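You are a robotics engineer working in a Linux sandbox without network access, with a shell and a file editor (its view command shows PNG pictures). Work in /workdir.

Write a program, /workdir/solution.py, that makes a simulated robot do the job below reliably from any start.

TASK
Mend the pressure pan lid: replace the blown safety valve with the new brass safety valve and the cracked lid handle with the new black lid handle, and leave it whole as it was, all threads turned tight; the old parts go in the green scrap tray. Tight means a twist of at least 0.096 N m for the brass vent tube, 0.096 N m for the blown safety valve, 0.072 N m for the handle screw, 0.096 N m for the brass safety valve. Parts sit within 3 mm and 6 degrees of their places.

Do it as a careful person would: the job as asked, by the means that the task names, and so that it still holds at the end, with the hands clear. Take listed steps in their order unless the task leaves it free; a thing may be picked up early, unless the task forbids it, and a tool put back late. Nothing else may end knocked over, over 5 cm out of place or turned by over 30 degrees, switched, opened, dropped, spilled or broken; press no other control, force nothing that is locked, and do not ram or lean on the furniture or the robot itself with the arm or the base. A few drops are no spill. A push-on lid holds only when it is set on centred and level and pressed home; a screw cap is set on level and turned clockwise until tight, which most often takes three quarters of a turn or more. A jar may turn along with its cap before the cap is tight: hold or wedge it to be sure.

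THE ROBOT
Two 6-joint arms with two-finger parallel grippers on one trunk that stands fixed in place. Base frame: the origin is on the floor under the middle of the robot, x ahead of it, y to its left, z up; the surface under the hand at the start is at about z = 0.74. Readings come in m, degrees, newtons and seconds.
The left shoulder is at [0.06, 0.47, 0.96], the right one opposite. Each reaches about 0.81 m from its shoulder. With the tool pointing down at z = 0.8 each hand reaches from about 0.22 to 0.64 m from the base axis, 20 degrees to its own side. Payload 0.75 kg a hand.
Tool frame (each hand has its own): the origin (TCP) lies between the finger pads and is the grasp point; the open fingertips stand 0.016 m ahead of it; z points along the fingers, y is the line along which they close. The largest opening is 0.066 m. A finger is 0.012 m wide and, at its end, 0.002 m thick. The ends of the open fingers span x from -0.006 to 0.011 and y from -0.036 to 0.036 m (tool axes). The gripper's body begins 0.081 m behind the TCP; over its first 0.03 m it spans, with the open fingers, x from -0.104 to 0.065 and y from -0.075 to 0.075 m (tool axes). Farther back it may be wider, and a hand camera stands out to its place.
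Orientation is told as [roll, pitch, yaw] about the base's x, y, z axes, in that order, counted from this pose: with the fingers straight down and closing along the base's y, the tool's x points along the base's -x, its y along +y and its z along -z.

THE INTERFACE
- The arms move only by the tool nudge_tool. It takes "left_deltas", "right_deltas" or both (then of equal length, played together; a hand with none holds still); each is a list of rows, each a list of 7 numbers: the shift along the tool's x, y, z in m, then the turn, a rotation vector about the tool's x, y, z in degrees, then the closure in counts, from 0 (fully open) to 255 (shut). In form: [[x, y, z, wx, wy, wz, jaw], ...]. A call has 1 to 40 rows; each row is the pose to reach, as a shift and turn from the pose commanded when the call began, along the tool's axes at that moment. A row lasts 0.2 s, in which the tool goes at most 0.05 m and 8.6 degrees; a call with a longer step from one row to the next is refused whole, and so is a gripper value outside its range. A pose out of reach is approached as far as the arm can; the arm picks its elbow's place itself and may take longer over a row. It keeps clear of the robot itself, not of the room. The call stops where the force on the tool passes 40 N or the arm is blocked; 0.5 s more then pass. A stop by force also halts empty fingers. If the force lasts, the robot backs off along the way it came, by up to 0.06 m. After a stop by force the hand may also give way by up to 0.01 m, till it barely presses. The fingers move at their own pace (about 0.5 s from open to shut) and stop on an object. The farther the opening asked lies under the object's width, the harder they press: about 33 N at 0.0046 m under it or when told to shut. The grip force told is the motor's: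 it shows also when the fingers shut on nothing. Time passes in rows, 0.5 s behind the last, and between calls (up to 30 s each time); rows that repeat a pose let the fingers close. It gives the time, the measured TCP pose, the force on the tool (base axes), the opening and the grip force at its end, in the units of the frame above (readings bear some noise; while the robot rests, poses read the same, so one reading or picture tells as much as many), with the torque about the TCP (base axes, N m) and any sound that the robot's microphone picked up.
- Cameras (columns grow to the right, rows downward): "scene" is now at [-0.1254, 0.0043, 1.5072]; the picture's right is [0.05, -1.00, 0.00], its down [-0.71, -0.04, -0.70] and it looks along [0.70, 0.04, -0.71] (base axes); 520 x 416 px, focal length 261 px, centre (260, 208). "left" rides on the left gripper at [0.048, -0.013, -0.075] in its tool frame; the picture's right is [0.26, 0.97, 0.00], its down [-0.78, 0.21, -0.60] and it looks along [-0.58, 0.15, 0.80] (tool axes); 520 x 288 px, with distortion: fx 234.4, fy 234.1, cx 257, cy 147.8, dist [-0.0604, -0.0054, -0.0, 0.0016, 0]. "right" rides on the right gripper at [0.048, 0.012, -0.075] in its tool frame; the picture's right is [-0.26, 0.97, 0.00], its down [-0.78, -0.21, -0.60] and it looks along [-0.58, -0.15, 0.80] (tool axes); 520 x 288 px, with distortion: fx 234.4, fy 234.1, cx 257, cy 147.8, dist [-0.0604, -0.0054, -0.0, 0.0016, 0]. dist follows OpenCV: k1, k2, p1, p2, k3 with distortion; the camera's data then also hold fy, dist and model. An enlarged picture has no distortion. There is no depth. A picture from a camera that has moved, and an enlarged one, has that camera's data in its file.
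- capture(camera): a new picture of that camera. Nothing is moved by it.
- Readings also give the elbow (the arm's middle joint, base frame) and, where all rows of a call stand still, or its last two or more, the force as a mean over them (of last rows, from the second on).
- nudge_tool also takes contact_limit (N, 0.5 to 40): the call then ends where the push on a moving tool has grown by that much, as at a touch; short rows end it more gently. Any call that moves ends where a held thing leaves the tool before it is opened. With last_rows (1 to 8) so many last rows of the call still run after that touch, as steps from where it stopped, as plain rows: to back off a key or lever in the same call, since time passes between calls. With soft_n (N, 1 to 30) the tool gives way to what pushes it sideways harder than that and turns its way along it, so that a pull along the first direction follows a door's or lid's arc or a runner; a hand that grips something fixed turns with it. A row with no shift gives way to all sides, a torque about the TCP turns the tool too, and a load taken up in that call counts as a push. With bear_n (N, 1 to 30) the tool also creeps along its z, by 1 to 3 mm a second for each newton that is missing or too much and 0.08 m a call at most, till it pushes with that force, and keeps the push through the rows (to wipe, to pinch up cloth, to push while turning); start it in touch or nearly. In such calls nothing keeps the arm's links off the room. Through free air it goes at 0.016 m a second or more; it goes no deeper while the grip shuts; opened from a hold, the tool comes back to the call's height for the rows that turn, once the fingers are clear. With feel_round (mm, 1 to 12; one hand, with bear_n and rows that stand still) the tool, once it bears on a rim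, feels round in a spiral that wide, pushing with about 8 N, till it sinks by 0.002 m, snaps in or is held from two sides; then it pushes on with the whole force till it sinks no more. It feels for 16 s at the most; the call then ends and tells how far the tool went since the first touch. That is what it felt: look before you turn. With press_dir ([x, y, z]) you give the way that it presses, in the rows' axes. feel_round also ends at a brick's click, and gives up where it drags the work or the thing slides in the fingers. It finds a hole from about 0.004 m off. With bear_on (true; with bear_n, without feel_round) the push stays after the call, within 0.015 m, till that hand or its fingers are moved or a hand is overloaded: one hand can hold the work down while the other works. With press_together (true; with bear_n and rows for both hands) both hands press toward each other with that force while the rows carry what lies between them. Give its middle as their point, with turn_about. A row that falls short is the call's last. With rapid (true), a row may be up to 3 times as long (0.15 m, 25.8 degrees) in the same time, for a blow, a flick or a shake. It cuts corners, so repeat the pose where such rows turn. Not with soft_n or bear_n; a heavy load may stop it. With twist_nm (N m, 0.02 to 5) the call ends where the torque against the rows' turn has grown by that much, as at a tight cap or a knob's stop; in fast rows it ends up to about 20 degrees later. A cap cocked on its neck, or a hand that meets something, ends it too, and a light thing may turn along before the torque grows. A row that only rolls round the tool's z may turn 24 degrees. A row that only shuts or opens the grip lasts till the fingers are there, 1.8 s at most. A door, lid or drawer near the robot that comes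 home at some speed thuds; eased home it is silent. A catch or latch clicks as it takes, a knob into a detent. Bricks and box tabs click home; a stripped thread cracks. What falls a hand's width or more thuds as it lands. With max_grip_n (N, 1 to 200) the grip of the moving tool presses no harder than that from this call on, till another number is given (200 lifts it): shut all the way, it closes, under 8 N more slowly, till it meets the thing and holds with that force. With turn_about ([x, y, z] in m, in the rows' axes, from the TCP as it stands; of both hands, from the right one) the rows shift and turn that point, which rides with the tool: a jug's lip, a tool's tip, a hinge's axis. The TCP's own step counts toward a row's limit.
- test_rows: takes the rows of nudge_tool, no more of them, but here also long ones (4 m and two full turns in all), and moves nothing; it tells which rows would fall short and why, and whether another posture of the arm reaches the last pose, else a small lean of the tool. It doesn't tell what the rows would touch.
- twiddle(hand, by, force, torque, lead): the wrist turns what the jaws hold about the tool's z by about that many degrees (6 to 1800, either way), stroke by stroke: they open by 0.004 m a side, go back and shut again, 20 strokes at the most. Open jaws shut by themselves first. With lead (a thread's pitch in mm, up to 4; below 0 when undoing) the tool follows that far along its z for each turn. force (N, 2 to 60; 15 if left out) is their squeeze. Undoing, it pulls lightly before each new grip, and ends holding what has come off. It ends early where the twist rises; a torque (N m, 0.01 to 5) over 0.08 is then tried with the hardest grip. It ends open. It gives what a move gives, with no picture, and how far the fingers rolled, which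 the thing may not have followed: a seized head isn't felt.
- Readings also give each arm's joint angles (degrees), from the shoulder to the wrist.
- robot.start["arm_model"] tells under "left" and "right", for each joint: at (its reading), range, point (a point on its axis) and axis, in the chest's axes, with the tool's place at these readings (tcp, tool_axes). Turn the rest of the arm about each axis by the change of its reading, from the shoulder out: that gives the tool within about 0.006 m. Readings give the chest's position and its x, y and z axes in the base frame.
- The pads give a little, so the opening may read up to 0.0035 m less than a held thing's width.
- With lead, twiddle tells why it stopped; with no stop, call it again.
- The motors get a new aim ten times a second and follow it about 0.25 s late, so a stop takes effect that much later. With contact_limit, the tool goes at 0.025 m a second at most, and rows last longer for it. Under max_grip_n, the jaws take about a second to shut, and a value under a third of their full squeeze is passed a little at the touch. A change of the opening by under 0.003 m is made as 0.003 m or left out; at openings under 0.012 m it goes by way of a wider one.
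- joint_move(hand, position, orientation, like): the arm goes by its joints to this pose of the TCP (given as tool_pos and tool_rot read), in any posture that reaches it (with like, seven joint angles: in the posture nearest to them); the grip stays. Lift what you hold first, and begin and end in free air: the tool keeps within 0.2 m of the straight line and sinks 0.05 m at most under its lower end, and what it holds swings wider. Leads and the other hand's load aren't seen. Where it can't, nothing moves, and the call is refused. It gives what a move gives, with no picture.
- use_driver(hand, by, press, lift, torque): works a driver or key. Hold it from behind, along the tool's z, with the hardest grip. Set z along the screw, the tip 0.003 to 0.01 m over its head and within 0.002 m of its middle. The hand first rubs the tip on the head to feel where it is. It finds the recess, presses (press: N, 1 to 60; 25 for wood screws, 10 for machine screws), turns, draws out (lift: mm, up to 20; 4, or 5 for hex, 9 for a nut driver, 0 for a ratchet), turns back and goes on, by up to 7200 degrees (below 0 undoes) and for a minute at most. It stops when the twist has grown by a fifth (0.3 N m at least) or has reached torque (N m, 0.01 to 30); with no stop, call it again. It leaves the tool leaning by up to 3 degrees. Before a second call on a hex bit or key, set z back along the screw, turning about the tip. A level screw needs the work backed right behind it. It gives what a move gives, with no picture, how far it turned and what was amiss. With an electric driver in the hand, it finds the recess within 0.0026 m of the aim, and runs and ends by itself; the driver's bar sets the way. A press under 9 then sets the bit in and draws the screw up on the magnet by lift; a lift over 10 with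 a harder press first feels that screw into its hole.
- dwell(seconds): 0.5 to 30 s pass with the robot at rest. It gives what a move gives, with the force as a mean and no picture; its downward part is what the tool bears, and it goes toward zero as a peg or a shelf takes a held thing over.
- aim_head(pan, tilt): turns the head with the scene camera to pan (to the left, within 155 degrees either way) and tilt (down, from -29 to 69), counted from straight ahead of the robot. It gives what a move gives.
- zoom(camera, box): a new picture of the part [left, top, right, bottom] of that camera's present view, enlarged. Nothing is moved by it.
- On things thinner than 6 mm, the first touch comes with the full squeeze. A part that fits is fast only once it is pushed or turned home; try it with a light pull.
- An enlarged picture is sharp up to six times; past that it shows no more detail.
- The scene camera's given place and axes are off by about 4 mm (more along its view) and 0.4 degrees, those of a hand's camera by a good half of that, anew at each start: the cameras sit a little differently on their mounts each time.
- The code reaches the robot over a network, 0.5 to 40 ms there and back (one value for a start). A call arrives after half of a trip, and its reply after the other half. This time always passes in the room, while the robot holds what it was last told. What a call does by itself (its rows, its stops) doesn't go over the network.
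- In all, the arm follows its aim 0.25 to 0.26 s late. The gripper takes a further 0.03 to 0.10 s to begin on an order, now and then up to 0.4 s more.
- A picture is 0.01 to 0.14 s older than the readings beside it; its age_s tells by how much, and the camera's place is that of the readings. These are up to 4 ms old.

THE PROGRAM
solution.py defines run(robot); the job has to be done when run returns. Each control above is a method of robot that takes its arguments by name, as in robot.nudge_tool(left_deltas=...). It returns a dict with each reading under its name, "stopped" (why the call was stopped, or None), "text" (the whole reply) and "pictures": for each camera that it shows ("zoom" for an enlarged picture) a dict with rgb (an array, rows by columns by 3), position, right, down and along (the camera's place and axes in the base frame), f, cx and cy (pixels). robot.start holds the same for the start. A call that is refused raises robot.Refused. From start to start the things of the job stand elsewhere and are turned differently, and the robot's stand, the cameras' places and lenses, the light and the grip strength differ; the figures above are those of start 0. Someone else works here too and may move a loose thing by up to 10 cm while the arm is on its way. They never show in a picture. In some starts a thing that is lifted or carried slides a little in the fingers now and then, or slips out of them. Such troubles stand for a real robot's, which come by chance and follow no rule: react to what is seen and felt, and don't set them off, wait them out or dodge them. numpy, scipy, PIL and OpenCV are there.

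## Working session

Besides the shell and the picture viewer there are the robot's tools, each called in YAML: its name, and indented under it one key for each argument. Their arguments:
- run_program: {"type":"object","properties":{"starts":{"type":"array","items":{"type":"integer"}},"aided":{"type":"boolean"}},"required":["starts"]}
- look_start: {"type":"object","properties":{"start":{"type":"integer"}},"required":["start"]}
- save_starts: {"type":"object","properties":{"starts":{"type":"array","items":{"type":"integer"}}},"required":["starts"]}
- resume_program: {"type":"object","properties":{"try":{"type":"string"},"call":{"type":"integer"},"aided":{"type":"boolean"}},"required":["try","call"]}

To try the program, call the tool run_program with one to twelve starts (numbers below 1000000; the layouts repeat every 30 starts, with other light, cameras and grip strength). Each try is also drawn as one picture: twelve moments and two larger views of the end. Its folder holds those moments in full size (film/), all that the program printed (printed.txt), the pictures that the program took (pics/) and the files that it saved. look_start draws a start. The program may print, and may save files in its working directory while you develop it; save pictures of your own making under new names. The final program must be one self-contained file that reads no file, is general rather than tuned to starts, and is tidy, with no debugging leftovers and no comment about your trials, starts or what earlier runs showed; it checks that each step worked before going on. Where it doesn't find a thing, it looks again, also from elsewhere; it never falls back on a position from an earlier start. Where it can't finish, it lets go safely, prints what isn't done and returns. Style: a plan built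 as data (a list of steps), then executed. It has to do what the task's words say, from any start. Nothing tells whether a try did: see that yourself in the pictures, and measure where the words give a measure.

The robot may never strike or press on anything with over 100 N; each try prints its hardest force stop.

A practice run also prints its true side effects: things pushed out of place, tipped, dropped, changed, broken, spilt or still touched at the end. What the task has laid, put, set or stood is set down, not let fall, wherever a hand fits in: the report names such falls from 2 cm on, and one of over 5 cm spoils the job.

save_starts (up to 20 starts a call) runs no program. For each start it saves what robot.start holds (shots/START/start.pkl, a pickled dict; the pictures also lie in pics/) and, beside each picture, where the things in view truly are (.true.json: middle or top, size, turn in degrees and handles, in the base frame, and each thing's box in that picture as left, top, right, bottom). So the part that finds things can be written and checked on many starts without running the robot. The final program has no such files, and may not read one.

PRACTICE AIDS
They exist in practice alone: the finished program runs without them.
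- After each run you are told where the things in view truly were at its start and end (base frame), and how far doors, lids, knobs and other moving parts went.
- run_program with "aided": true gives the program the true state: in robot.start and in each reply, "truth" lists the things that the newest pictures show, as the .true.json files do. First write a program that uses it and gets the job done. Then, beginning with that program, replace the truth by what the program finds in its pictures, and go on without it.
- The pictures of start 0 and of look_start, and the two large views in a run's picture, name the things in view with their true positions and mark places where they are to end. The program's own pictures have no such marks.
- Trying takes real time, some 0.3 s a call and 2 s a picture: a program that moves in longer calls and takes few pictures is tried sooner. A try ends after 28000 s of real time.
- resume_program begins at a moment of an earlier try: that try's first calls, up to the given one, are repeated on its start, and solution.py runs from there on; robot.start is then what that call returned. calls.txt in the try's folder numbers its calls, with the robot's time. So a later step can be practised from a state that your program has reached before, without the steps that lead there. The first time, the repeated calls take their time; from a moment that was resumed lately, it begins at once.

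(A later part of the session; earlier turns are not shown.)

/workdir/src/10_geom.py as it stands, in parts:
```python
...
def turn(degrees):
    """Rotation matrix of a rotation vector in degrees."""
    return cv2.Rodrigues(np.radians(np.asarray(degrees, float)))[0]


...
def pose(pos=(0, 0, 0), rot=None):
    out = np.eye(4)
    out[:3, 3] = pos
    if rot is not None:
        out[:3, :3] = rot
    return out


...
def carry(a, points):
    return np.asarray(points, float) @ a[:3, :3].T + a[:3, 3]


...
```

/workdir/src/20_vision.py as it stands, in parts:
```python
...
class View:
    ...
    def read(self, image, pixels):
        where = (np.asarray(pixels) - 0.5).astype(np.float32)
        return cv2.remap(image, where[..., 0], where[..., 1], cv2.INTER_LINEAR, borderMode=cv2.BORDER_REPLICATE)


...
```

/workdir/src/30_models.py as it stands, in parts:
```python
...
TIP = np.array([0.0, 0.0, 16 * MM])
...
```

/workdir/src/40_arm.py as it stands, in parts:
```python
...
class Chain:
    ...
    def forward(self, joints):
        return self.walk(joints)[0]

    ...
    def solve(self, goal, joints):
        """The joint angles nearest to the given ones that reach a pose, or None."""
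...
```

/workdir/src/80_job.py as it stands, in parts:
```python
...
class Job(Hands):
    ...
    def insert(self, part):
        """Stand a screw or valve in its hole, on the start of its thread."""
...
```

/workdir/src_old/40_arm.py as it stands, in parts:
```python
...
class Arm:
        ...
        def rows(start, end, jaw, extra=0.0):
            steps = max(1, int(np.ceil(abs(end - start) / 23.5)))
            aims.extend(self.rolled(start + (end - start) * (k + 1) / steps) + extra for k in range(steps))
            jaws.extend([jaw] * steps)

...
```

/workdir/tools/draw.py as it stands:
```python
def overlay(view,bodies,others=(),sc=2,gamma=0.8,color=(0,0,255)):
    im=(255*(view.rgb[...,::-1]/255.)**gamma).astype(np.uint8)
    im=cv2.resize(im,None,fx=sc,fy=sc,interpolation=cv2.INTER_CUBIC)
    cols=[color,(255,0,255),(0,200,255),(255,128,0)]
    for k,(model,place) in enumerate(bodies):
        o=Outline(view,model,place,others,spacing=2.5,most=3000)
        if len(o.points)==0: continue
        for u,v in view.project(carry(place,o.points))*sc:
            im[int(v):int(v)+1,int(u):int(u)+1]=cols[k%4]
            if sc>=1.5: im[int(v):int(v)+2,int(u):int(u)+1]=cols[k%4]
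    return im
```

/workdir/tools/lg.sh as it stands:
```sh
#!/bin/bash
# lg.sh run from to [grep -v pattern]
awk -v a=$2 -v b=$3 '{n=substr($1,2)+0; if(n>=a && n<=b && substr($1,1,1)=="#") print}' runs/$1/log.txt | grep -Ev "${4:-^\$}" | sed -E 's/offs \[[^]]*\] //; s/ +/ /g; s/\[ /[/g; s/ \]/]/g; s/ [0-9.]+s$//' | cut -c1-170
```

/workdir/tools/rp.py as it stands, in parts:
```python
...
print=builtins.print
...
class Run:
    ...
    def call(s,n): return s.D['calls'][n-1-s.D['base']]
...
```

View /workdir/view/a.png

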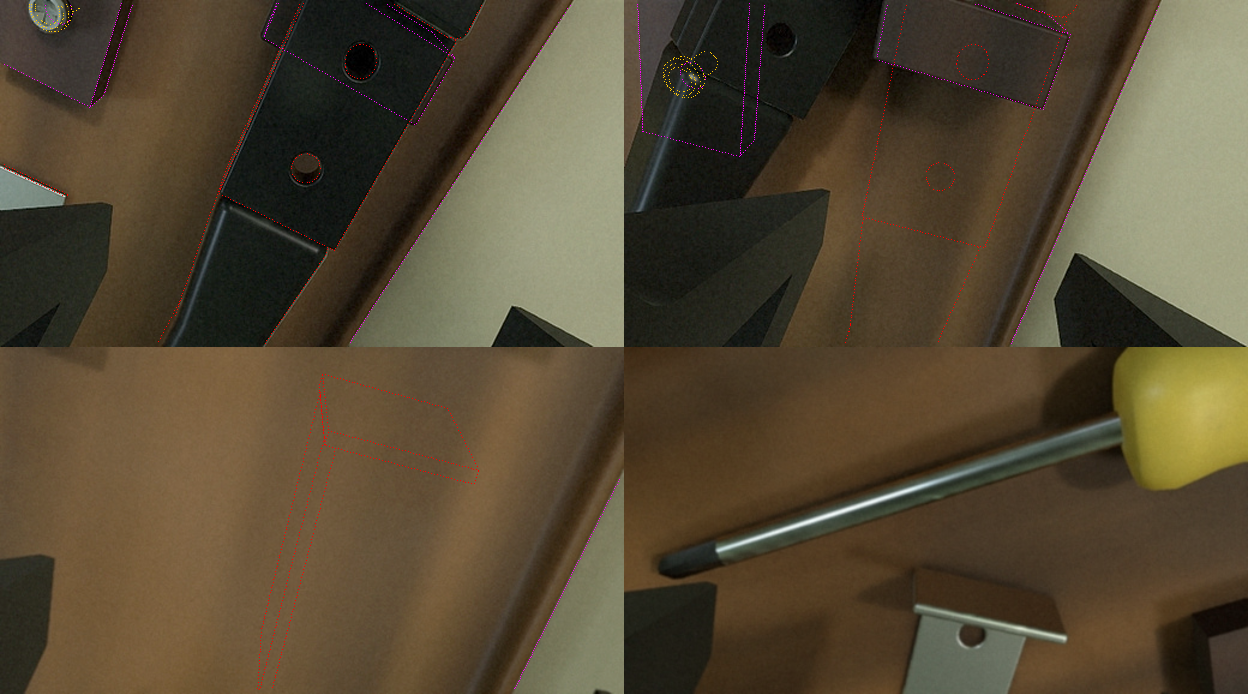

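```bash
cd /workdir && echo "== 8"; tools/lg.sh 029_start8 714 860 'line_up|settle|guesses|plumb' | cut -c1-165; grep -A12 Traceback runs/029_start8/log.txt | tail -14; echo "== 10"; tools/lg.sh 029_start10 654 712 'line_up|settle|guesses|plumb|sight' | cut -c1-165
```

```text
== 8
#714 sight r scrap tray 0.77 n315 w0 [0.5 -0.2 0.4 0.1 -0.1 0.1] at 474 -132 y-1.4 TRUE 472 -132 755 y-90 t0
#714 refit r blown valve 0.86 n382 w0 moved [0.2 0.1 1.4 0.4 1.6 -0.3] on scrap tray [-93.3 36.8 12.4] y0 t0 TRUE 378 -93 753 y-1 t0
#714 STEP 10 stand the new valve in its hole t 1143.3 real 1657
#717 travel r 2 to [279.8 -549.8 1064.] miss [1.8 -0.8 -0.1 -0.5 0.5 -0.1]
#718 travel l 4 to [447.5 439.3 812.4] miss [4.9 -1.5 2.5 0.3 -1. -0.5]
#720 sight l repair tray 0.85 n411 w0 [1.2 0.5 -0.1 -0. -0.2 0.2] at 453 505 y5.6 TRUE 447 506 760 y-84 t0
#720 refit l new valve 0.00 n0 w0 moved [-0. 0. 0. -0. 0. 0.] on repair tray [-11. -61.8 12.6] y172 t90 TRUE 462 416 753 y-171 t90
#720 >>> Setback in 'stand the new valve in its hole': the new valve is not where it was
#721 bear 0 xyz [442.4 440.7 809.8] F [3.7 -0.2 0.3]
#722 grip l None 59.9 0.0
#723 SEARCH new valve [([462.0, 416.0, 753.0], 90)]
#724 travel l 1 to [447.5 439.4 812.2] miss [2.4 -1.1 0.3 0.1 -0.2 -0.3]
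#726 sight l repair tray 0.89 n427 w0 [-0.1 -0.2 0.1 -0. -0.1 0.] at 452 505 y5.6 TRUE 447 506 760 y-84 t0
#726 refit l new valve 0.00 n0 w0 moved [0. -0. -0. 0. 0. 0.] on repair tray [-11. -61.8 12.6] y172 t90 TRUE 462 416 753 y-171 t90
#728 travel l 1 to [279.8 550. 1064.] miss [0.6 0.6 -1.1 -0.1 0.3 0.2]
#740 travel l 1 to [406.9 488. 840.2] miss [0.9 -0.1 -1.5 0. -0.2 0.1]
#741 sight l repair tray 0.81 n504 w0 [0.2 0.5 -0.7 0. 0.1 -0.2] at 453 505 y5.5 TRUE 447 506 760 y-84 t0
#742 identify new valve [406.9 488. 773.3] False [81. 81. 80. 28. 22. 23. 21. 18. 19. 15. 26. 29. 28. 35. 30. 28. 27.]
#743 travel l 1 to [387.7 444.1 940.] miss [-0.5 -0.1 -0.4 -0.2 0.6 -0.3]
#745 travel l 1 to [468. 408.5 821.2] miss [4.1 0.2 2. -0.1 -0.8 0.1]
#746 sight l repair tray 0.89 n335 w0 [-0.1 -0.8 0.3 -0. 0. 0.] at 453 505 y5.5 TRUE 447 506 760 y-84 t0
#748 travel l 1 to [464.9 415.1 822.4] miss [0.7 1.1 1.1 -0. -0.1 0.6]
#749 sight l repair tray 0.95 n425 w0 [-0.3 0.8 -0.4 -0. 0. 0.1] at 452 505 y5.5 TRUE 447 506 760 y-84 t0
#750 identify new valve [468. 408.5 754.3] True [53. 95. 95. 95. 76. 70. 70. 74. 70. 70. 74. 70. 70. 71. 71. 53. 77. 70. 70. 77. 77. 71.] [466.5 414.5 754.9] t91 rep
#750 FOUND new valve repair tray
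#750 STEP 10 stand the new valve in its hole t 1208.4 real 1741
#751 travel l 1 to [466.4 415. 814.9] miss [-0.1 0.4 1.6 0. 0. -0.5]
#753 sight l repair tray 0.84 n393 w0 [0.1 -0.4 0.7 -0. -0. -0.1] at 453 505 y5.5 TRUE 447 506 760 y-84 t0
#753 refit l new valve 0.81 n358 w0 moved [-0.7 0.6 -0.2 0.5 0.2 0.1] on repair tray [4.7 -93.6 15.5] y1 t91 TRUE 462 416 753 y-171 t90
#753 TAKE left new valve cost 2.2 lean 1 open 35 tip [5.2 3. 3.5] q [7. 31. 106. 1. 44. -75.]
#754 travel l 1 to [465.6 415.7 795.1] miss [-0.4 0.6 0.5 -0.1 -0.1 0.1]
#756 sight l repair tray 0.97 n174 w0 [0.3 0.5 0.6 -0. -0. 0.1] at 453 505 y5.5 TRUE 447 506 760 y-84 t0
#756 refit l new valve 0.87 n395 w0 moved [0.9 0.9 -0.6 2. -0.3 0.3] on repair tray [5.5 -92.7 14.8] y5 t88 TRUE 462 416 753 y-171 t90
#762 sight l repair tray 0.98 n151 w0 [-0.1 0.2 -0.1 0. 0. -0.] at 453 506 y5.5 TRUE 447 506 760 y-84 t0
#762 refit l new valve 0.85 n391 w0 moved [-0.3 -0.3 -0.7 0.4 0.1 0.2] on repair tray [5.3 -93. 14.] y6 t88 TRUE 462 416 753 y-171 t90
#770 sink 1 left 0.2 xyz [466.5 417.6 748.2] F [-2.6 0.9 2.7]
#771 grip l 0.0 19.4 32.8
#773 refit l new valve 0.80 n228 w0 moved [-0.9 -0. 0.7 -0.3 -1.2 0.1] on left [-4.4 -0.1 9.9] y91 t89 TRUE 461 415 777 y-170 t90
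#773 PUT left new valve None [307.2 61.3 749.] 120 cost 0.8 lean 1 open 35 q [59. 41. 88. 1. 52. 89.]
#777 travel l 4 to [304.6 100.3 777.9] miss [0.6 0. 1.2 -0.7 0. -0.]
#778 refit l new valve 0.64 n234 w0 moved [0.2 -0.1 -0. 0.4 -2.1 0.2] on left [-4.2 -0.1 9.7] y95 t92 TRUE 303 104 782 y-58 t91
#779 travel l 1 to [303.2 59. 764.9] miss [-0.3 -0.8 1.4 0.1 -0.2 -0.1]
#789 sink 2 left 1.8 xyz [313.4 65.8 750.1] F [-2.1 3.7 6.5]
#790 bear 2 xyz [302.4 62.1 744.] F [-0.9 0.8 1.6]
#791 grip l 0.0349 35.3 0.0
#794 refit l new valve 0.83 n387 w0 moved [-0.3 0.3 0.1 -1.1 0.5 0.6] on None [306.1 64.5 749.] y122 t88 TRUE 302 66 749 y-59 t90
#794 TAKE left new valve cost 10.8 lean 36 open 35 tip [5.2 3. 3.4] q [74. 48. 82. -39. 67. -53.]
#797 travel l 3 to [303. 62.7 789.2] miss [-1.2 -4.1 -1.2 8.2 1.3 -13.4]
#799 refit l new valve 0.74 n363 w0 moved [-0. 0.2 -0. 0.1 -0.4 0.2] on None [306.1 64.7 749.] y121 t89 TRUE 302 66 749 y-59 t90
#806 refit l new valve 0.66 n262 w0 moved [0.2 0.1 0. 0.6 -0.9 0.5] on None [306.3 64.8 749.1] y120 t90 TRUE 302 66 749 y-59 t90
#812 refit l new valve 0.68 n287 w0 moved [-0. -0.2 0.1 0.2 -0.7 0.3] on None [306.2 64.7 749.2] y119 t91 TRUE 302 66 749 y-59 t90
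#818 refit l new valve 0.70 n265 w0 moved [-0.1 0.1 0. 0.2 -0.3 -0.1] on None [306.2 64.8 749.2] y119 t91 TRUE 302 66 749 y-59 t90
#833 sink 2 left 41.7 xyz [308.2 48.9 784.9] F [-0.1 -0.2 2.1]
#834 grip l 0.0 0.0 23.2
#835 grip l 0.0347 35.0 0.1
#835 REFUSED nudge_tool row 1 steps farther than a row can; nothing moved
#835 >>> Setback in 'stand the new valve in its hole': row 1 steps farther than a row can; nothing moved
#836 bear 0 xyz [311.6 38.9 817.] F [2.4 -8.2 -3.8]
#837 grip l None 35.0 0.0
#838 STEP 10 stand the new valve in its hole t 1328.4 real 1845
#839 travel l 1 to [303.6 63.3 809.2] miss [-0.6 1.5 -5. 0.7 0. 0.6]
#841 refit l new valve 0.76 n370 w0 moved [0.2 0.7 -0. -0. 0.5 1.1] on None [306.3 65.6 749.2] y120 t91 TRUE 302 66 749 y-59 t90
#841 TAKE left new valve cost 11.1 lean 39 open 35 tip [5.2 3. 3.4] q [75. 50. 81. -40. 70. -51.]
#842 travel l 1 to [303.5 63.8 789.2] miss [-3.3 -1.2 -7.2 5.5 -0.7 -7.6]
#844 refit l new valve 0.76 n342 w0 moved [-0.2 -0.8 0. 0.1 -0.3 -1.2] on None [306.2 64.7 749.2] y119 t91 TRUE 302 66 749 y-59 t90
#851 refit l new valve 0.66 n145 w0 moved [-0. 0.1 0. 0.1 -0. -0.2] on None [306.2 64.8 749.2] y118 t91 TRUE 302 66 749 y-59 t90
#857 refit l new valve 0.69 n173 w0 moved [0.2 0.1 0.1 0.3 -0.6 0.5] on None [306.4 64.9 749.4] y118 t91 TRUE 302 66 749 y-59 t90
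#881 Traceback (most recent call last):
  File "solution.py", line 2176, in run
    for arm in job.arms: job.park(arm)
                         ~~~~~~~~^^^^^
  File "solution.py", line 1222, in park
    arm.move(shift(0, 0, 0.05) @ arm.place, pace=0.012)
    ~~~~~~~~^^^^^^^^^^^^^^^^^^^^^^^^^^^^^^^^^^^^^^^^^^^
  File "solution.py", line 765, in move
    self.run(list(part))
    ~~~~~~~~^^^^^^^^^^^^
  File "solution.py", line 739, in run
    stopped = self.play(aims, jaws)
  File "solution.py", line 730, in play
== 10
#654 refit r blown valve 0.87 n375 w0 moved [-0.2 -0.9 -1.3 0.7 -0.4 0.2] on scrap tray [-51.4 -41.8 9.7] y179 t0 TRUE 419 -269 753 y179 t0
#654 STEP 10 stand the new valve in its hole t 1057.9 real 1605
#656 travel r 1 to [279.9 -549.9 1064.] miss [0.5 -0.8 1.5 -0.6 0.4 0.]
#657 travel l 3 to [266.4 397.3 820.1] miss [1.4 -1.8 -1.2 0. -0.3 -0.5]
#659 refit l new valve 0.64 n338 w0 moved [0.1 -1.9 0.2 -0.5 0.1 -0.8] on repair tray [-157.9 3.1 17.4] y-6 t3 TRUE 269 396 762 y-60 t0
#659 TAKE left new valve cost 0.7 lean 6 open 32 tip [0.6 -1. -0.7] q [21. 11. 144. -1. 31. -37.]
#660 travel l 1 to [267.2 394.5 800.3] miss [1.6 -0.8 0.9 -0.3 -0. -0.5]
#662 refit l new valve 0.68 n363 w0 moved [-0.4 -1.1 0.1 -1.4 -0.9 -0.5] on repair tray [-158.2 2. 17.5] y-6 t4 TRUE 269 396 762 y-60 t0
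#667 refit l new valve 0.65 n367 w0 moved [-0.1 -0.4 0.5 -1.7 -0.5 -0.] on repair tray [-158.3 1.5 18.] y-7 t5 TRUE 269 396 762 y-60 t0
#677 sink 1 left -0.7 xyz [266.7 391.4 756.1] F [-0.7 -0.2 3.7]
#678 grip l 0.0 16.8 32.7
#680 refit l new valve 0.63 n187 w0 moved [-0.3 0.1 -0.6 0.2 -2.3 0.7] on left [1.1 0.2 14.] y120 t8 TRUE 267 396 787 y-61 t1
#680 PUT left new valve lid [46. 0. 40.4] 90 cost 0.4 lean 11 open 32 q [45. 47. 69. -4. 74. -26.]
#683 travel l 3 to [391.3 102.5 817.9] miss [0. -0. 1.4 -0.4 0.2 0.2]
#686 refit l new valve 0.66 n185 w0 moved [-0.3 0. 0.2 -0.5 -1.4 0.1] on left [0.7 0.2 14.2] y120 t1 TRUE 393 106 821 y-74 t8
#687 travel l 1 to [417.1 134.1 805.1] miss [-0.1 -2.2 2. -0.2 -0.3 -0.6]
#694 refit l new valve 0.64 n280 w0 moved [0.1 0.1 -0.1 -0.6 0.7 -0.3] on left [0.9 0.3 14.1] y120 t0 TRUE 416 136 794 y-74 t9
#698 sink 2 left -1.1 xyz [415.6 135. 774.] F [-5. 4.9 1.9]
#698 sink 0 left -1.1 xyz [415.6 135. 774.] F [-5. 4.9 1.9]
#699 bear 2 xyz [414.8 135.2 779.2] F [-6.7 6.8 0.5]
#700 grip l 0.0323 33.0 0.2
#703 refit l new valve 0.73 n340 w0 moved [-4.6 -4. 0.6 2.2 -0.2 3.3] on lid [41.5 -3.9 41.] y93 t2 TRUE 415 137 785 y-72 t0
#703 >>> Setback in 'stand the new valve in its hole': the new valve does not stand in its hole
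#704 bear 0 xyz [413.3 137.4 794.3] F [2.3 -2. -1.2]
#705 grip l None 33.0 0.0
#706 STEP 10 stand the new valve in its hole t 1119.4 real 1665
#706 TAKE left new valve cost 0.3 lean 2 open 32 tip [1. 1.7 -0.5] q [43. 37. 86. -1. 54. 93.]
#710 travel l 4 to [416.3 141.1 825.9] miss [0.2 -0.9 0.7 0.1 0.2 -0.3]
#712 refit l new valve 0.85 n344 w0 moved [-0.6 -0.7 0.8 -2.1 -1.7 -0.] on lid [41.1 -4.7 41.9] y93 t1 TRUE 415 137 785 y-72 t0
```

```bash
cd /workdir && echo "== 11"; tools/lg.sh 029_start11 733 800 'guesses|plumb' | cut -c1-165 | head -48;  echo "== 4"; tools/lg.sh 029_start4 697 790 'guesses|plumb' | cut -c1-165 | tail -32
```

```text
== 11
#733 STEP 9 put the blown valve in the scrap tray t 1129.0 real 1850
#733 TAKE left blown valve cost 1.1 lean 15 open 32 tip [3.5 -0. 0.2] q [35. 35. 92. 19. 40. -50.]
#736 travel l 3 to [450.4 147.3 825.5] miss [-0.5 0.5 -1.1 0.2 0.1 -0.3]
#738 sight l lid 0.67 n741 w0 [0.9 0.5 0.1 0. -0. 0.2] at 462 194 y-105.5 TRUE 462 176 760 y-107 t0
#738 refit l blown valve 0.88 n378 w0 moved [0.1 0.1 -0.6 0. -0.1 -0.9] on lid [46.1 0.1 39.8] y29 t0 TRUE 452 143 782 y-77 t0
#740 settle 1 [0.2 -0.1 1. -0. -0.2 0.]
#742 sight l lid 0.64 n772 w0 [-0.2 -0.3 -0.2 0. -0. -0.] at 462 194 y-105.5 TRUE 462 176 760 y-107 t0
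#742 refit l blown valve 0.88 n379 w0 moved [0. 0. 0.1 0.1 -0. 0.] on lid [46.2 0.2 39.9] y29 t0 TRUE 452 143 782 y-77 t0
#742 line_up 0 [0.1 0.1 -16.9 -0.1 -0.3 0.1]
#744 line_up 1 [-1.2 1.1 -5.3 0.4 -0.5 -0.3]
#746 sink 2 left 0.2 xyz [450.9 146.4 782.3] F [-2. 0.9 2.6]
#747 grip l 0.0 16.7 32.8
#749 follows False [0.61, 0.18]
#751 refit l blown valve 0.74 n186 w0 moved [-0.1 -0. -0.4 0. 3.5 -0.1] on left [3.7 0.1 14.8] y-179 t3 TRUE 452 144 803 y-78 t0
#751 PUT left blown valve None [395. 0. 747.] -90 cost 0.8 lean 18 open 32 q [49. 50. 71. 22. 44. -50.]
#754 travel l 3 to [394.9 -3.9 782.] miss [1.7 -2.8 3.3 -0.7 -0.5 -0.1]
#755 refit l blown valve 0.72 n189 w0 moved [0.2 -0. -0.3 0.2 0.8 -0.3] on left [3.9 0.1 14.4] y-179 t1 TRUE 395 -4 778 y-90 t3
#756 travel l 1 to [394.9 -4.2 768.8] miss [0.4 2. -1.7 0.2 0.1 0.3]
#759 settle 2 [-0.4 -0.5 -0.5 0.1 0.5 -0.4]
#766 line_up 7 [-0.3 0.5 -4.4 0.5 1. 0.3]
#768 sink 2 left 4.6 xyz [396.9 -1.5 743.9] F [-2.7 4. 6.2]
#771 settle 2 [-1. 0.9 -0.7 0.6 0.5 0.1]
#771 line_up 0 [-1. 0.9 -4.2 0.6 0.5 0.1]
#773 sink 2 left 4.6 xyz [395.3 0.1 743.9] F [-5.8 7. 4.6]
#774 settle 0 [0.2 -0.8 -0.4 0.1 -0.4 -0.5]
#780 line_up 6 [-1.3 1.5 -4.7 0.8 0.5 -0.]
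#782 sink 2 left 4.4 xyz [398.4 -2.5 743.7] F [-2.2 2.5 4.9]
#785 settle 2 [-1.1 0.5 -0.7 -0. -0. 0.1]
#785 line_up 0 [-0.8 1.3 -4.2 -0. -0. 0.1]
#787 sink 2 left 4.5 xyz [394.3 1.3 743.8] F [-4.3 4.7 6.7]
#792 settle 4 [-1.1 1.3 -0.9 0.4 0.1 0.2]
#796 line_up 4 [-1. 1.6 -4.9 0.3 -0.4 -0.]
#798 sink 2 left 4.6 xyz [395.5 -1.4 743.9] F [-4.1 3.9 7.4]
== 4
#710 refit l new valve 0.85 n342 w0 moved [0.3 -0.3 -0.7 -0.5 -0. 0.3] on repair tray [-142.6 14.2 11.5] y139 t46 TRUE 370 379 753 y-92 t44
#710 line_up 0 [0.4 0.3 -20.3 -0.5 -0.6 0.]
#718 line_up 7 [-0.3 1.2 -0.3 -0.3 -0.7 0.3]
#718 sink 0 left 0.3 xyz [373.5 378.1 752.1] F [0. -0.9 -0.7]
#719 grip l 0.0 19.1 33.4
#721 refit l new valve 0.74 n214 w0 moved [-0.9 0.2 0.8 0.6 1.5 0.1] on left [-0.3 0.2 17.] y38 t45 TRUE 369 378 779 y-93 t42
#721 PUT left new valve lid [46. 0. 40.4] -30 cost 4.6 lean 44 open 35 q [32. 43. 91. 55. 57. 60.]
#725 travel l 4 to [371.3 126.4 819.3] miss [1.4 -0.1 1.1 -0.1 -0.8 -0.]
#727 sight l lid 0.84 n625 w0 [0.3 6. 1.2 -0.2 -0.2 -0.1] at 418 131 y-113.7 TRUE 410 119 760 y-115 t0
#728 refit l new valve 0.72 n216 w0 moved [-0.1 0.1 0.3 0.3 -0.3 0.2] on left [-0.5 0.2 17.3] y38 t0 TRUE 367 126 821 y-24 t5
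#731 travel l 3 to [400.1 89.8 806.7] miss [2.5 0.3 0.7 -0.1 -0.4 0.7]
#735 settle 3 [0.3 0.9 -0.3 0.3 0.2 -0.3]
#737 sight l lid 0.86 n540 w0 [0.7 -0.1 -0.5 -0.2 0.1 0.] at 418 131 y-113.8 TRUE 410 119 760 y-115 t0
#737 refit l new valve 0.73 n327 w0 moved [0. -0. -0. 0.1 0.1 0.2] on left [-0.4 0.2 17.3] y38 t0 TRUE 396 88 792 y-24 t5
#741 line_up 4 [-1.4 0.9 -4.7 0.6 1.6 0.4]
#743 sink 2 left 6.6 xyz [401.5 88.3 779.9] F [-3.6 3.3 7.2]
#746 settle 2 [-0.2 0.4 -0.3 -0.1 0.6 -0.3]
#748 sight l lid 0.88 n517 w0 [-0. 1.1 0.2 -0. 0. -0.] at 419 131 y-113.9 TRUE 411 118 760 y-115 t0
#748 refit l new valve 0.76 n327 w0 moved [-0. 0. -0. -0. -0.1 -0.1] on left [-0.5 0.2 17.3] y38 t0 TRUE 396 88 792 y-24 t4
#755 line_up 7 [-0.1 0.7 -2.3 -0.6 1.9 0.3]
#757 sink 2 left 5.3 xyz [400.3 88.2 778.8] F [-2.1 1.4 5.7]
#761 settle 3 [0.4 -0.5 -0.6 0.2 0.1 -0.1]
#763 sight l lid 0.88 n515 w0 [-0.3 0.2 0.1 -0. 0. -0.] at 419 131 y-114.0 TRUE 411 118 760 y-115 t0
#763 refit l new valve 0.73 n327 w0 moved [0. -0. -0. 0. 0. 0.] on left [-0.4 0.2 17.3] y38 t0 TRUE 397 88 792 y-24 t5
#770 line_up 7 [-1. 0.8 -2.4 -0.5 1.5 0.]
#772 sink 2 left 5.5 xyz [402.5 87.8 779.] F [-2.9 1.1 4.8]
#777 settle 4 [0.1 0.9 -1.6 0.2 0.1 -0.3]
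#779 sight l lid 0.88 n532 w0 [-0. 2.6 -0.2 -0. 0. 0.] at 421 130 y-114.0 TRUE 413 117 760 y-115 t0
#779 refit l new valve 0.80 n332 w0 moved [0.6 -0.2 -0.7 0.3 0.4 -0.5] on left [0.1 0.1 16.6] y37 t0 TRUE 397 87 793 y-24 t5
#783 settle 4 [1.3 0.1 -0. -0.2 0.3 0.3]
#785 sight l lid 0.87 n511 w0 [0.1 0. -0. -0. 0. -0.1] at 421 130 y-114.1 TRUE 413 117 760 y-115 t0
#785 refit l new valve 0.75 n331 w0 moved [0.1 -0. -0.1 0.1 -0.1 0.2] on left [0.2 0. 16.4] y37 t0 TRUE 398 86 791 y-25 t4
```

```bash
cd /workdir && echo "== 3"; tools/lg.sh 029_start3 985 1125 'guesses|plumb|settle|line_up|travel' | cut -c1-150 | sed -E 's/moved \[[^]]*\] //; s/(sight l lid [0-9.]+) n[0-9]+ w[01] \[[^]]*\]/\1/' | head -70
```

```text
== 3
#987 sight l lid 0.73 at 356 189 y-78.9 TRUE 357 180 760 y-79 t0
#987 refit l guard 0.82 n513 w0 on left [122.9 -1.2 75.9] y179 t0 TRUE 372 93 805 y-79 t3
#996 sink 2 left 2.0 xyz [375.6 95.5 791.3] F [-2.3 3.1 5.8]
#997 bear 2 xyz [380.8 69.1 796.3] F [-1.8 2.4 0.9]
#998 grip l 0.0483 48.8 0.0
#1001 sight l lid 0.75 at 355 189 y-78.5 TRUE 357 180 760 y-79 t0
#1001 refit l guard 0.78 n470 w0 on lid [-2. 1.2 -0.2] y0 t0 TRUE 373 95 801 y-79 t0
#1003 sight l lid 0.85 at 356 189 y-78.5 TRUE 357 180 760 y-79 t0
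#1005 sight l lid 0.77 at 356 189 y-78.5 TRUE 357 180 760 y-79 t0
#1005 refit l guard 0.79 n474 w0 on lid [-2.1 1.2 0.] y0 t0 TRUE 373 95 801 y-79 t0
#1005 STEP 15 stand the outer screw in its hole t 1506.7 real 2201
#1010 sight l repair tray 0.76 n573 w0 [0.1 0.1 0.4 -0.1 0. -0.] at 452 406 y-4.2 TRUE 448 406 760 y-94 t0
#1010 refit l outer screw 0.71 n228 w0 on repair tray [-29.5 0.9 22.3] y0 t1 TRUE 419 409 755 y-140 t0
#1010 TAKE left outer screw cost 1.4 lean 7 open 23 tip [0. -4.5 -2.6] q [14. 25. 116. -10. 41. -75.]
#1014 sight l repair tray 0.86 n587 w0 [0. 0.2 -0.1 -0. 0. 0.1] at 452 406 y-4.2 TRUE 448 406 760 y-94 t0
#1014 refit l outer screw 0.83 n230 w0 on repair tray [-29.8 0.6 22.4] y0 t0 TRUE 419 409 755 y-140 t0
#1018 sight l repair tray 0.89 n542 w0 [0.1 0. -0.1 -0. 0. 0.] at 452 406 y-4.2 TRUE 448 406 760 y-94 t0
#1018 refit l outer screw 0.87 n229 w0 on repair tray [-29.8 0.7 22.6] y0 t0 TRUE 419 409 755 y-140 t0
#1027 sink 2 left -0.5 xyz [423.2 404.2 758.6] F [-4.2 1.8 2.8]
#1028 grip l 0.0 7.8 32.9
#1030 refit l outer screw 0.82 n125 w0 on left [3.7 0.2 12.3] y90 t2 TRUE 420 407 781 y-133 t7
#1030 PUT left outer screw lid [108.2 0.7 56.8] -90 cost 1.9 lean 5 open 23 q [49. 36. 86. 4. 54. 146.]
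#1035 refit l guard 0.78 n347 w0 on lid [-2.4 0.4 -0.] y0 t0 TRUE 373 95 801 y-79 t0
#1035 refit l new handle 0.79 n239 w0 on lid [-1.5 0.2 -0.] y0 t0 TRUE 381 51 769 y-79 t0
#1035 sight l lid 0.66 at 356 189 y-78.8 TRUE 357 180 760 y-79 t0
#1036 refit l outer screw 0.75 n129 w0 on left [3.7 0.3 12.1] y90 t1 TRUE 342 80 832 y62 t7
#1043 refit l guard 0.78 n333 w0 on lid [-2.5 1.2 -0.] y0 t0 TRUE 373 95 801 y-79 t0
#1043 refit l new handle 0.82 n235 w0 on lid [-1.7 -0. -0.] y0 t0 TRUE 381 51 769 y-79 t0
#1043 sight l lid 0.82 at 356 189 y-78.7 TRUE 357 180 760 y-79 t0
#1043 refit l outer screw 0.81 n193 w0 on left [3.6 0.2 12.2] y90 t0 TRUE 375 85 805 y61 t6
#1050 sink 2 left 0.2 xyz [376.2 83.6 788.5] F [0.5 0.2 1.8]
#1053 sink 2 left 1.3 xyz [377.3 82.6 779.6] F [1. -0.3 1.9]
#1054 bear 2 xyz [376.6 85.8 793.5] F [2.6 -2.9 -0.9]
#1055 grip l 0.0233 23.8 0.1
#1058 refit l guard 0.77 n393 w0 on lid [-2.8 1.4 -0.] y0 t0 TRUE 372 93 801 y-79 t0
#1058 refit l new handle 0.87 n292 w0 on lid [-3.1 2. -0.] y0 t0 TRUE 381 51 769 y-78 t0
#1058 sight l lid 0.74 at 352 187 y-77.5 TRUE 356 181 760 y-79 t0
#1058 refit l outer screw 0.89 n229 w0 on lid [107.5 1.9 57.1] y-89 t1 TRUE 375 84 790 y86 t0
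#1058 >>> Setback in 'stand the outer screw in its hole': the outer screw does not stand in its hole
#1059 bear 0 xyz [377.6 85.3 813.1] F [0.8 -1.6 -1.9]
#1060 grip l None 23.8 0.1
#1061 STEP 15 stand the outer screw in its hole t 1584.0 real 2285
#1061 TAKE left outer screw cost 1.2 lean 8 open 23 tip [0. -4.5 -2.6] q [49. 34. 90. 6. 49. 145.]
#1066 refit l guard 0.76 n383 w0 on lid [-2.8 1.5 -0.] y0 t0 TRUE 372 93 801 y-79 t0
#1066 refit l new handle 0.90 n261 w0 on lid [-3.5 2.1 -0.] y0 t0 TRUE 381 51 769 y-78 t0
#1066 sight l lid 0.90 at 352 187 y-77.4 TRUE 356 181 760 y-79 t0
#1066 refit l outer screw 0.94 n230 w0 on lid [107.6 2. 57.4] y-89 t1 TRUE 375 84 790 y86 t0
#1069 sight l lid 0.72 at 352 187 y-77.4 TRUE 356 181 760 y-79 t0
#1069 refit l outer screw 0.91 n230 w0 on lid [107.4 2. 57.7] y-89 t1 TRUE 375 84 790 y86 t0
#1082 sink 2 left 1.8 xyz [377.2 86.7 796.3] F [-1. 0.7 2.3]
#1083 grip l 0.0 7.8 33.0
#1085 follows False [0.73, 0.49]
#1087 refit l outer screw 0.86 n118 w0 on left [4. 0. 15.6] y89 t0 TRUE 376 86 813 y86 t1
#1087 PUT left outer screw lid [107.1 1.4 56.8] -90 cost 0.5 lean 8 open 23 q [49. 34. 89. 4. 50. 146.]
#1091 refit l guard 0.78 n343 w0 on lid [-3.2 0.9 -0.] y0 t0 TRUE 374 94 801 y-79 t0
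#1091 refit l new handle 0.75 n270 w0 on lid [-3.4 0.9 -0.] y0 t0 TRUE 382 51 769 y-79 t0
#1091 sight l lid 0.63 at 355 187 y-78.0 TRUE 357 181 760 y-79 t0
#1092 refit l outer screw 0.90 n118 w0 on left [4.1 -0. 15.5] y89 t0 TRUE 340 78 836 y87 t1
#1101 refit l guard 0.79 n351 w0 on lid [-3.2 2.1 -0.] y0 t0 TRUE 374 94 801 y-79 t0
#1101 refit l new handle 0.82 n150 w0 on lid [-3.8 1. -0.] y0 t0 TRUE 382 51 769 y-79 t0
#1101 sight l lid 0.66 at 355 187 y-77.9 TRUE 357 181 760 y-79 t0
#1101 refit l outer screw 0.91 n176 w0 on left [4. 0. 15.5] y89 t0 TRUE 375 85 806 y86 t1
#1108 sink 2 left 0.2 xyz [378.8 83.4 788.2] F [-0.1 0.2 2.]
#1111 sink 2 left 3.6 xyz [379.9 81.6 781.7] F [-3.7 3.6 6.4]
#1112 bear 2 xyz [378.6 85.2 798.8] F [-0.2 0.1 -1.]
#1113 grip l 0.0233 23.8 0.1
#1116 refit l guard 0.72 n382 w0 on lid [-2.6 1.6 -0.] y0 t0 TRUE 369 95 802 y-76 t3
#1116 refit l new handle 0.82 n293 w0 on lid [-1.2 13.7 -0.] y-6 t0 TRUE 377 50 769 y-83 t0
#1116 sight l lid 0.72 at 346 187 y-75.7 TRUE 356 181 760 y-80 t0
#1116 refit l outer screw 0.61 n226 w0 on lid [107. 3.5 56.9] y-90 t0 TRUE 373 85 792 y86 t7
```

```bash
cd /workdir && for s in 4 5 7 9 10; do echo "== $s"; a=$(grep "STEP 14" runs/029_start$s/log.txt | head -1 | cut -d' ' -f1 | tr -d '#'); b=$(grep -E "STEP 15|left:" runs/029_start$s/log.txt | head -1 | cut -d' ' -f1| tr -d '#'); tools/lg.sh 029_start$s $a $b 'guesses|plumb|settle|travel|tray|follows|grip|STEP' | awk '/PUT/{p=1} /line_up/{l=$0; next} /sink/{if(p){print l; print}; next} /bear/{if(p&&$3==2)print; next} /Setback|STEP/{print last; print lh; p=0; next} /refit l guard.*on lid/{last=$0} /refit l new handle/{lh=$0} /refit l guard.*on left/{g=$0} END{print last; print lh}' | cut -c1-130| sed -E 's/moved \[[^]]*\] //' | head -22; done
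```

```text
== 4
#1398 line_up 1 [-0.6 1. -4.8 0.7 0.5 0.2]
#1400 sink 2 left 2.3 xyz [420.6 27.8 791.3] F [-5.3 5.7 1.4]
#1401 bear 2 xyz [410. 6.5 795.6] F [0.8 -0.6 0.]
#1409 refit l guard 0.83 n448 w0 on lid [-0.2 0.6 0.] y0 t0 TRUE 421 25 801 y-117 t0
#1405 refit l new handle 0.84 n289 w0 on lid [-1.5 -0.2 0.] y0 t0 TRUE 400 -12 769 y-117 t0
#1453 line_up 6 [-0.8 1.2 -3.9 -0.1 -0.4 -0.1]
#1455 sink 2 left 1.3 xyz [420.7 28.3 789.9] F [-2.7 3.5 1.1]
#1456 bear 2 xyz [414. 4.4 799.8] F [1.6 -2.3 0.4]
#1464 refit l guard 0.80 n462 w0 on lid [-0.8 0.7 0.] y0 t0 TRUE 421 26 801 y-117 t0
#1447 refit l new handle 0.91 n492 w0 on lid [-1.5 0. 0.] y0 t0 TRUE 400 -13 769 y-117 t0
#1507 line_up 4 [-0.9 0.4 -2.8 -0.2 0.6 -0.1]
#1509 sink 2 left 1.8 xyz [419.4 30.7 791.1] F [-5.4 3.3 3.3]
#1510 bear 2 xyz [407.3 9.5 798.3] F [-5.1 4.1 -0.2]
#1518 refit l guard 0.80 n446 w0 on lid [-3.6 -1.6 -0.] y0 t0 TRUE 419 30 801 y-117 t0
#1476 refit l new handle 0.85 n267 w0 on lid [-1.3 -0.2 0.] y0 t0 TRUE 400 -13 769 y-117 t0
#1559 line_up 7 [-1.3 1.4 -2.4 -0.9 -0.1 -0.2]
#1561 sink 2 left 2.4 xyz [421.6 25.7 791.6] F [3.2 -2.5 5.]
#1562 bear 2 xyz [410.8 3.7 798.3] F [-1.5 1.5 0.1]
#1570 refit l guard 0.86 n456 w0 on lid [-0.5 3.1 0.] y0 t0 TRUE 423 24 801 y-117 t0
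#1531 refit l new handle 0.95 n275 w0 on lid [-1.3 -0.7 0.] y0 t0 TRUE 400 -12 769 y-117 t0
#1616 line_up 4 [-1. 0.7 -3.8 0.5 0.2 -0.]
#1618 sink 2 left 1.7 xyz [417.8 27.8 791.] F [-5.8 7.8 3.7]
== 5
#945 line_up 6 [-0.4 0.2 -1.9 -0.7 1. 0.]
#947 sink 2 left 1.5 xyz [416.8 126.9 790.2] F [-6.1 6.4 3.9]
#948 bear 2 xyz [415.9 100.7 797.5] F [-4.4 4.7 0.6]
#956 refit l guard 0.67 n463 w0 on lid [1. 1.7 0.] y0 t0 TRUE 415 124 801 y-90 t0
#899 refit l new handle 0.84 n430 w0 on lid [-0.2 0.1 -0.] y0 t0 TRUE 413 82 769 y-90 t0
#998 line_up 7 [-1.1 0.1 -4. 1.9 0.5 -0.]
#1000 sink 2 left 2.1 xyz [417.2 128.6 790.7] F [-2.2 1.7 4.8]
#1001 bear 2 xyz [415.9 102.1 796.8] F [4.1 -4.4 2.3]
#1009 refit l guard 0.77 n477 w0 on lid [-0.1 3.3 0.] y-1 t0 TRUE 415 126 801 y-91 t0
#899 refit l new handle 0.84 n430 w0 on lid [-0.2 0.1 -0.] y0 t0 TRUE 413 82 769 y-90 t0
#1051 line_up 7 [-0.7 1.3 -3.7 2.2 1.7 -0.]
#1053 sink 2 left 3.3 xyz [416.8 126.7 791.7] F [-5. 5.6 3.8]
#1054 bear 2 xyz [414.7 100.2 799.1] F [2.1 -2. 1.4]
#1062 refit l guard 0.75 n446 w0 on lid [1.7 2.3 0.] y-1 t0 TRUE 414 124 801 y-91 t0
#899 refit l new handle 0.84 n430 w0 on lid [-0.2 0.1 -0.] y0 t0 TRUE 413 82 769 y-90 t0
#1107 line_up 7 [-1. 1.1 -3. 1.9 1.8 0.1]
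#1109 sink 2 left 2.4 xyz [416. 127.9 790.7] F [0.8 -0.5 3.5]
#1110 bear 2 xyz [413.9 104.5 797.1] F [-3.6 3.9 -0.4]
#1118 refit l guard 0.77 n470 w0 on lid [-1.7 0.1 0.] y0 t0 TRUE 413 127 801 y-90 t0
#899 refit l new handle 0.84 n430 w0 on lid [-0.2 0.1 -0.] y0 t0 TRUE 413 82 769 y-90 t0
#1158 line_up 7 [-0.4 1.4 -4.8 2.8 0.6 0.1]
#1160 sink 2 left 2.1 xyz [415.7 126.9 790.1] F [-2.9 2.1 4.2]
== 7
#1108 line_up 3 [-0.7 1.4 -4.1 1. 0.2 0.1]
#1110 sink 2 left 1.7 xyz [342.7 25.6 791.4] F [-1.6 2.9 2.]
#1111 bear 2 xyz [329. 9.8 797.5] F [-0.8 1.8 0.1]
#1119 refit l guard 0.69 n484 w0 on lid [1.1 1.1 0.] y0 t0 TRUE 338 24 801 y-134 t0
#1119 refit l new handle 0.83 n299 w0 on lid [-0.8 -0.5 -0.] y0 t0 TRUE 306 -5 769 y-134 t0
#1161 line_up 1 [-0.3 0.8 -2.9 0.7 0.8 -0.]
#1163 sink 2 left 2.0 xyz [341.4 25.5 791.6] F [-2.3 3.1 5.1]
#1164 bear 2 xyz [323.6 5.1 798.] F [0.9 -2. 1.8]
#1172 refit l guard 0.80 n473 w0 on lid [1.3 1.3 0.] y0 t0 TRUE 337 24 801 y-134 t0
#1119 refit l new handle 0.83 n299 w0 on lid [-0.8 -0.5 -0.] y0 t0 TRUE 306 -5 769 y-134 t0
#1209 line_up 3 [-0.5 0.8 -2.6 0. 0.3 0.2]
#1211 sink 2 left 2.1 xyz [342.6 27.3 791.7] F [-1.9 3.8 6.1]
#1212 bear 2 xyz [324.1 7.5 798.7] F [1.2 -2.5 2.7]
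#1220 refit l guard 0.80 n482 w0 on lid [-0.4 -0.1 0.] y0 t0 TRUE 337 26 801 y-134 t0
#1119 refit l new handle 0.83 n299 w0 on lid [-0.8 -0.5 -0.] y0 t0 TRUE 306 -5 769 y-134 t0
== 9
#1076 line_up 2 [-0.8 0.6 -3.6 -1.2 -0.1 0.1]
#1078 sink 2 left 1.5 xyz [398.3 99.3 790.7] F [-1.3 1.2 3.2]
#1079 bear 2 xyz [391.6 73.9 797.6] F [0.7 -1. 0.3]
#1087 refit l guard 0.71 n487 w0 on lid [-0.4 1.9 -0.] y0 t0 TRUE 396 95 801 y-105 t0
#1037 refit l new handle 0.85 n436 w0 on lid [-1. -1.3 -0.] y0 t0 TRUE 382 54 769 y-105 t0
#1135 line_up 7 [-1.6 1.9 -5.4 0.1 1.3 -0.]
#1137 sink 2 left 0.7 xyz [396.1 100.7 789.1] F [-4.8 5.7 4.]
#1138 bear 2 xyz [388.6 72.9 795.6] F [0.6 -0.6 1.8]
#1146 refit l guard 0.73 n480 w0 on lid [-0.8 -0.7 -0.] y0 t0 TRUE 394 96 801 y-105 t0
#1037 refit l new handle 0.85 n436 w0 on lid [-1. -1.3 -0.] y0 t0 TRUE 382 54 769 y-105 t0
== 10
#919 line_up 6 [-0.7 1.2 -4.1 -2. 0.9 -0.1]
#921 sink 2 left 2.4 xyz [398. 87.6 792.7] F [-0.5 0.5 6.5]
#922 bear 2 xyz [389.2 61.5 798.3] F [0.7 -1.3 -0.2]
#930 refit l guard 0.75 n445 w0 on lid [-0.7 -2.6 0.] y0 t0 TRUE 399 83 801 y-108 t0
#879 refit l new handle 0.87 n416 w0 on lid [-0. -1.2 -0.] y0 t0 TRUE 385 41 769 y-109 t0
```

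```bash
cd /workdir && cat > /tmp/b.py <<'E'
import sys; sys.path.insert(0,'/workdir/tools')
from rp import *
def seq(s,a,b):
    R=Run(f'029_start{s}'); job=R.job; arm=job.left; print('==',s)
    job.link.now=R.call(a-1)['reply']; arm.read()
    for n in range(a,b+1):
        c=R.call(n)
        if c['control']!='nudge_tool': continue
        q0=arm.joints.copy(); p0=carry(arm.place,TIP); rows=np.array(c['args']['left_deltas'])
        q1=arm.chain.solve(arm.chain.forward(q0)@pose(rows[-1,:3],turn(rows[-1,3:6])),q0)
        job.link.now=c['reply']; arm.read()
        print(n,len(rows),'dcmd',np.round(q1-q0,2).tolist(),'dq',np.round(arm.joints-q0,2).tolist(),'dtip',(carry(arm.place,TIP)-p0)*1e3,'F',arm.force)
seq(5,990,1001); seq(5,1044,1054); seq(9,1128,1138)
E
python3 /tmp/b.py | sed -E 's/ +/ /g; s/, /,/g; s/-0.0([],])/0\1/g; s/0\.0([],])/0\1/g'
```

```text
== 5
992 3 dcmd [0.05,0.01,-0.21,-0.52,-0.63,0.7] dq [0,0,0.07,-0.6,-0.72,0.82] dtip [ 2.9 -0.3 -0.2] F [0.4 0. 1. ]
993 3 dcmd [-0.01,-0.22,-0.01,0.18,0.19,0.02] dq [0.01,-0.01,0,0,-0.13,0.01] dtip [ 0.3 -0.4 0.1] F [ 5.3 -4.3 0. ]
994 3 dcmd [-0.04,-0.04,-0.17,0.05,0.33,0.01] dq [0,0,0,0,0,0] dtip [-0. 0. 0.] F [ 3. -3.1 -1.6]
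995 3 dcmd [0,0.11,-0.03,0.05,0.33,0] dq [0.01,-0.02,-0.08,0.07,0.59,-0.04] dtip [-1.4 1. 0.4] F [-2.2 3.7 -1. ]
996 3 dcmd [-0.04,-0.06,0.12,-0.23,-0.17,-0.04] dq [0,0.02,-0.05,0,0.04,0] dtip [ 0.1 -0.1 0.1] F [-0.6 0.1 -1.6]
997 3 dcmd [0.02,0.06,0.07,-0.06,-0.14,0] dq [0.01,-0.01,0.02,0.01,-0.01,-0.1] dtip [-0.1 -0. -0. ] F [ 0.6 -3.1 -1.8]
998 3 dcmd [0.09,0.11,0.04,-0.08,-0.16,-0.1] dq [0.02,0.02,-0.03,-0.34,0.01,0.28] dtip [0.8 0.6 0. ] F [ 2.4 -1.2 0. ]
999 4 dcmd [-0.04,1.22,-0.07,-0.1,0.12,0.1] dq [-0.02,0.11,0.15,-0.06,-0.2,-0.29] dtip [-0.1 0.6 -1.7] F [-2.7 3.1 3.5]
1000 4 dcmd [-0.02,-0.08,0.15,-0.06,-0.2,-0.29] dq [0.03,0.04,0.13,0.02,-0.31,-0.27] dtip [-0.1 -0.4 -0.9] F [-2.2 1.7 4.8]
1001 3 dcmd [0.03,-0.84,0.24,0.03,-0.31,-0.28] dq [0.11,0.07,0.07,-0.25,-0.22,0.14] dtip [-0. -0.3 -0.9] F [ 4.1 -4.4 2.3]
== 5Traceback (most recent call last):
  File "/tmp/b.py", line 13, in <module>
    seq(5,990,1001); seq(5,1044,1054); seq(9,1128,1138)
                     ~~~^^^^^^^^^^^^^
  File "/tmp/b.py", line 5, in seq
    job.link.now=R.call(a-1)['reply']; arm.read()
                                       ~~~~~~~~^^
  File "/workdir/src/40_arm.py", line 129, in read
    rot = Rotation.from_euler("xyz", self.reading("tool_rot"), degrees=True).as_matrix() @ DOWNWARD
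                                     ~~~~~~~~~~~~^^^^^^^^^^^^
  File "/workdir/src/40_arm.py", line 126, in reading
    return np.array(self.link.now[f"{self.side}_{name}"], float)
                    ~~~~~~~~~~~~~^^^^^^^^^^^^^^^^^^^^^^^
KeyError: 'left_tool_rot'
```

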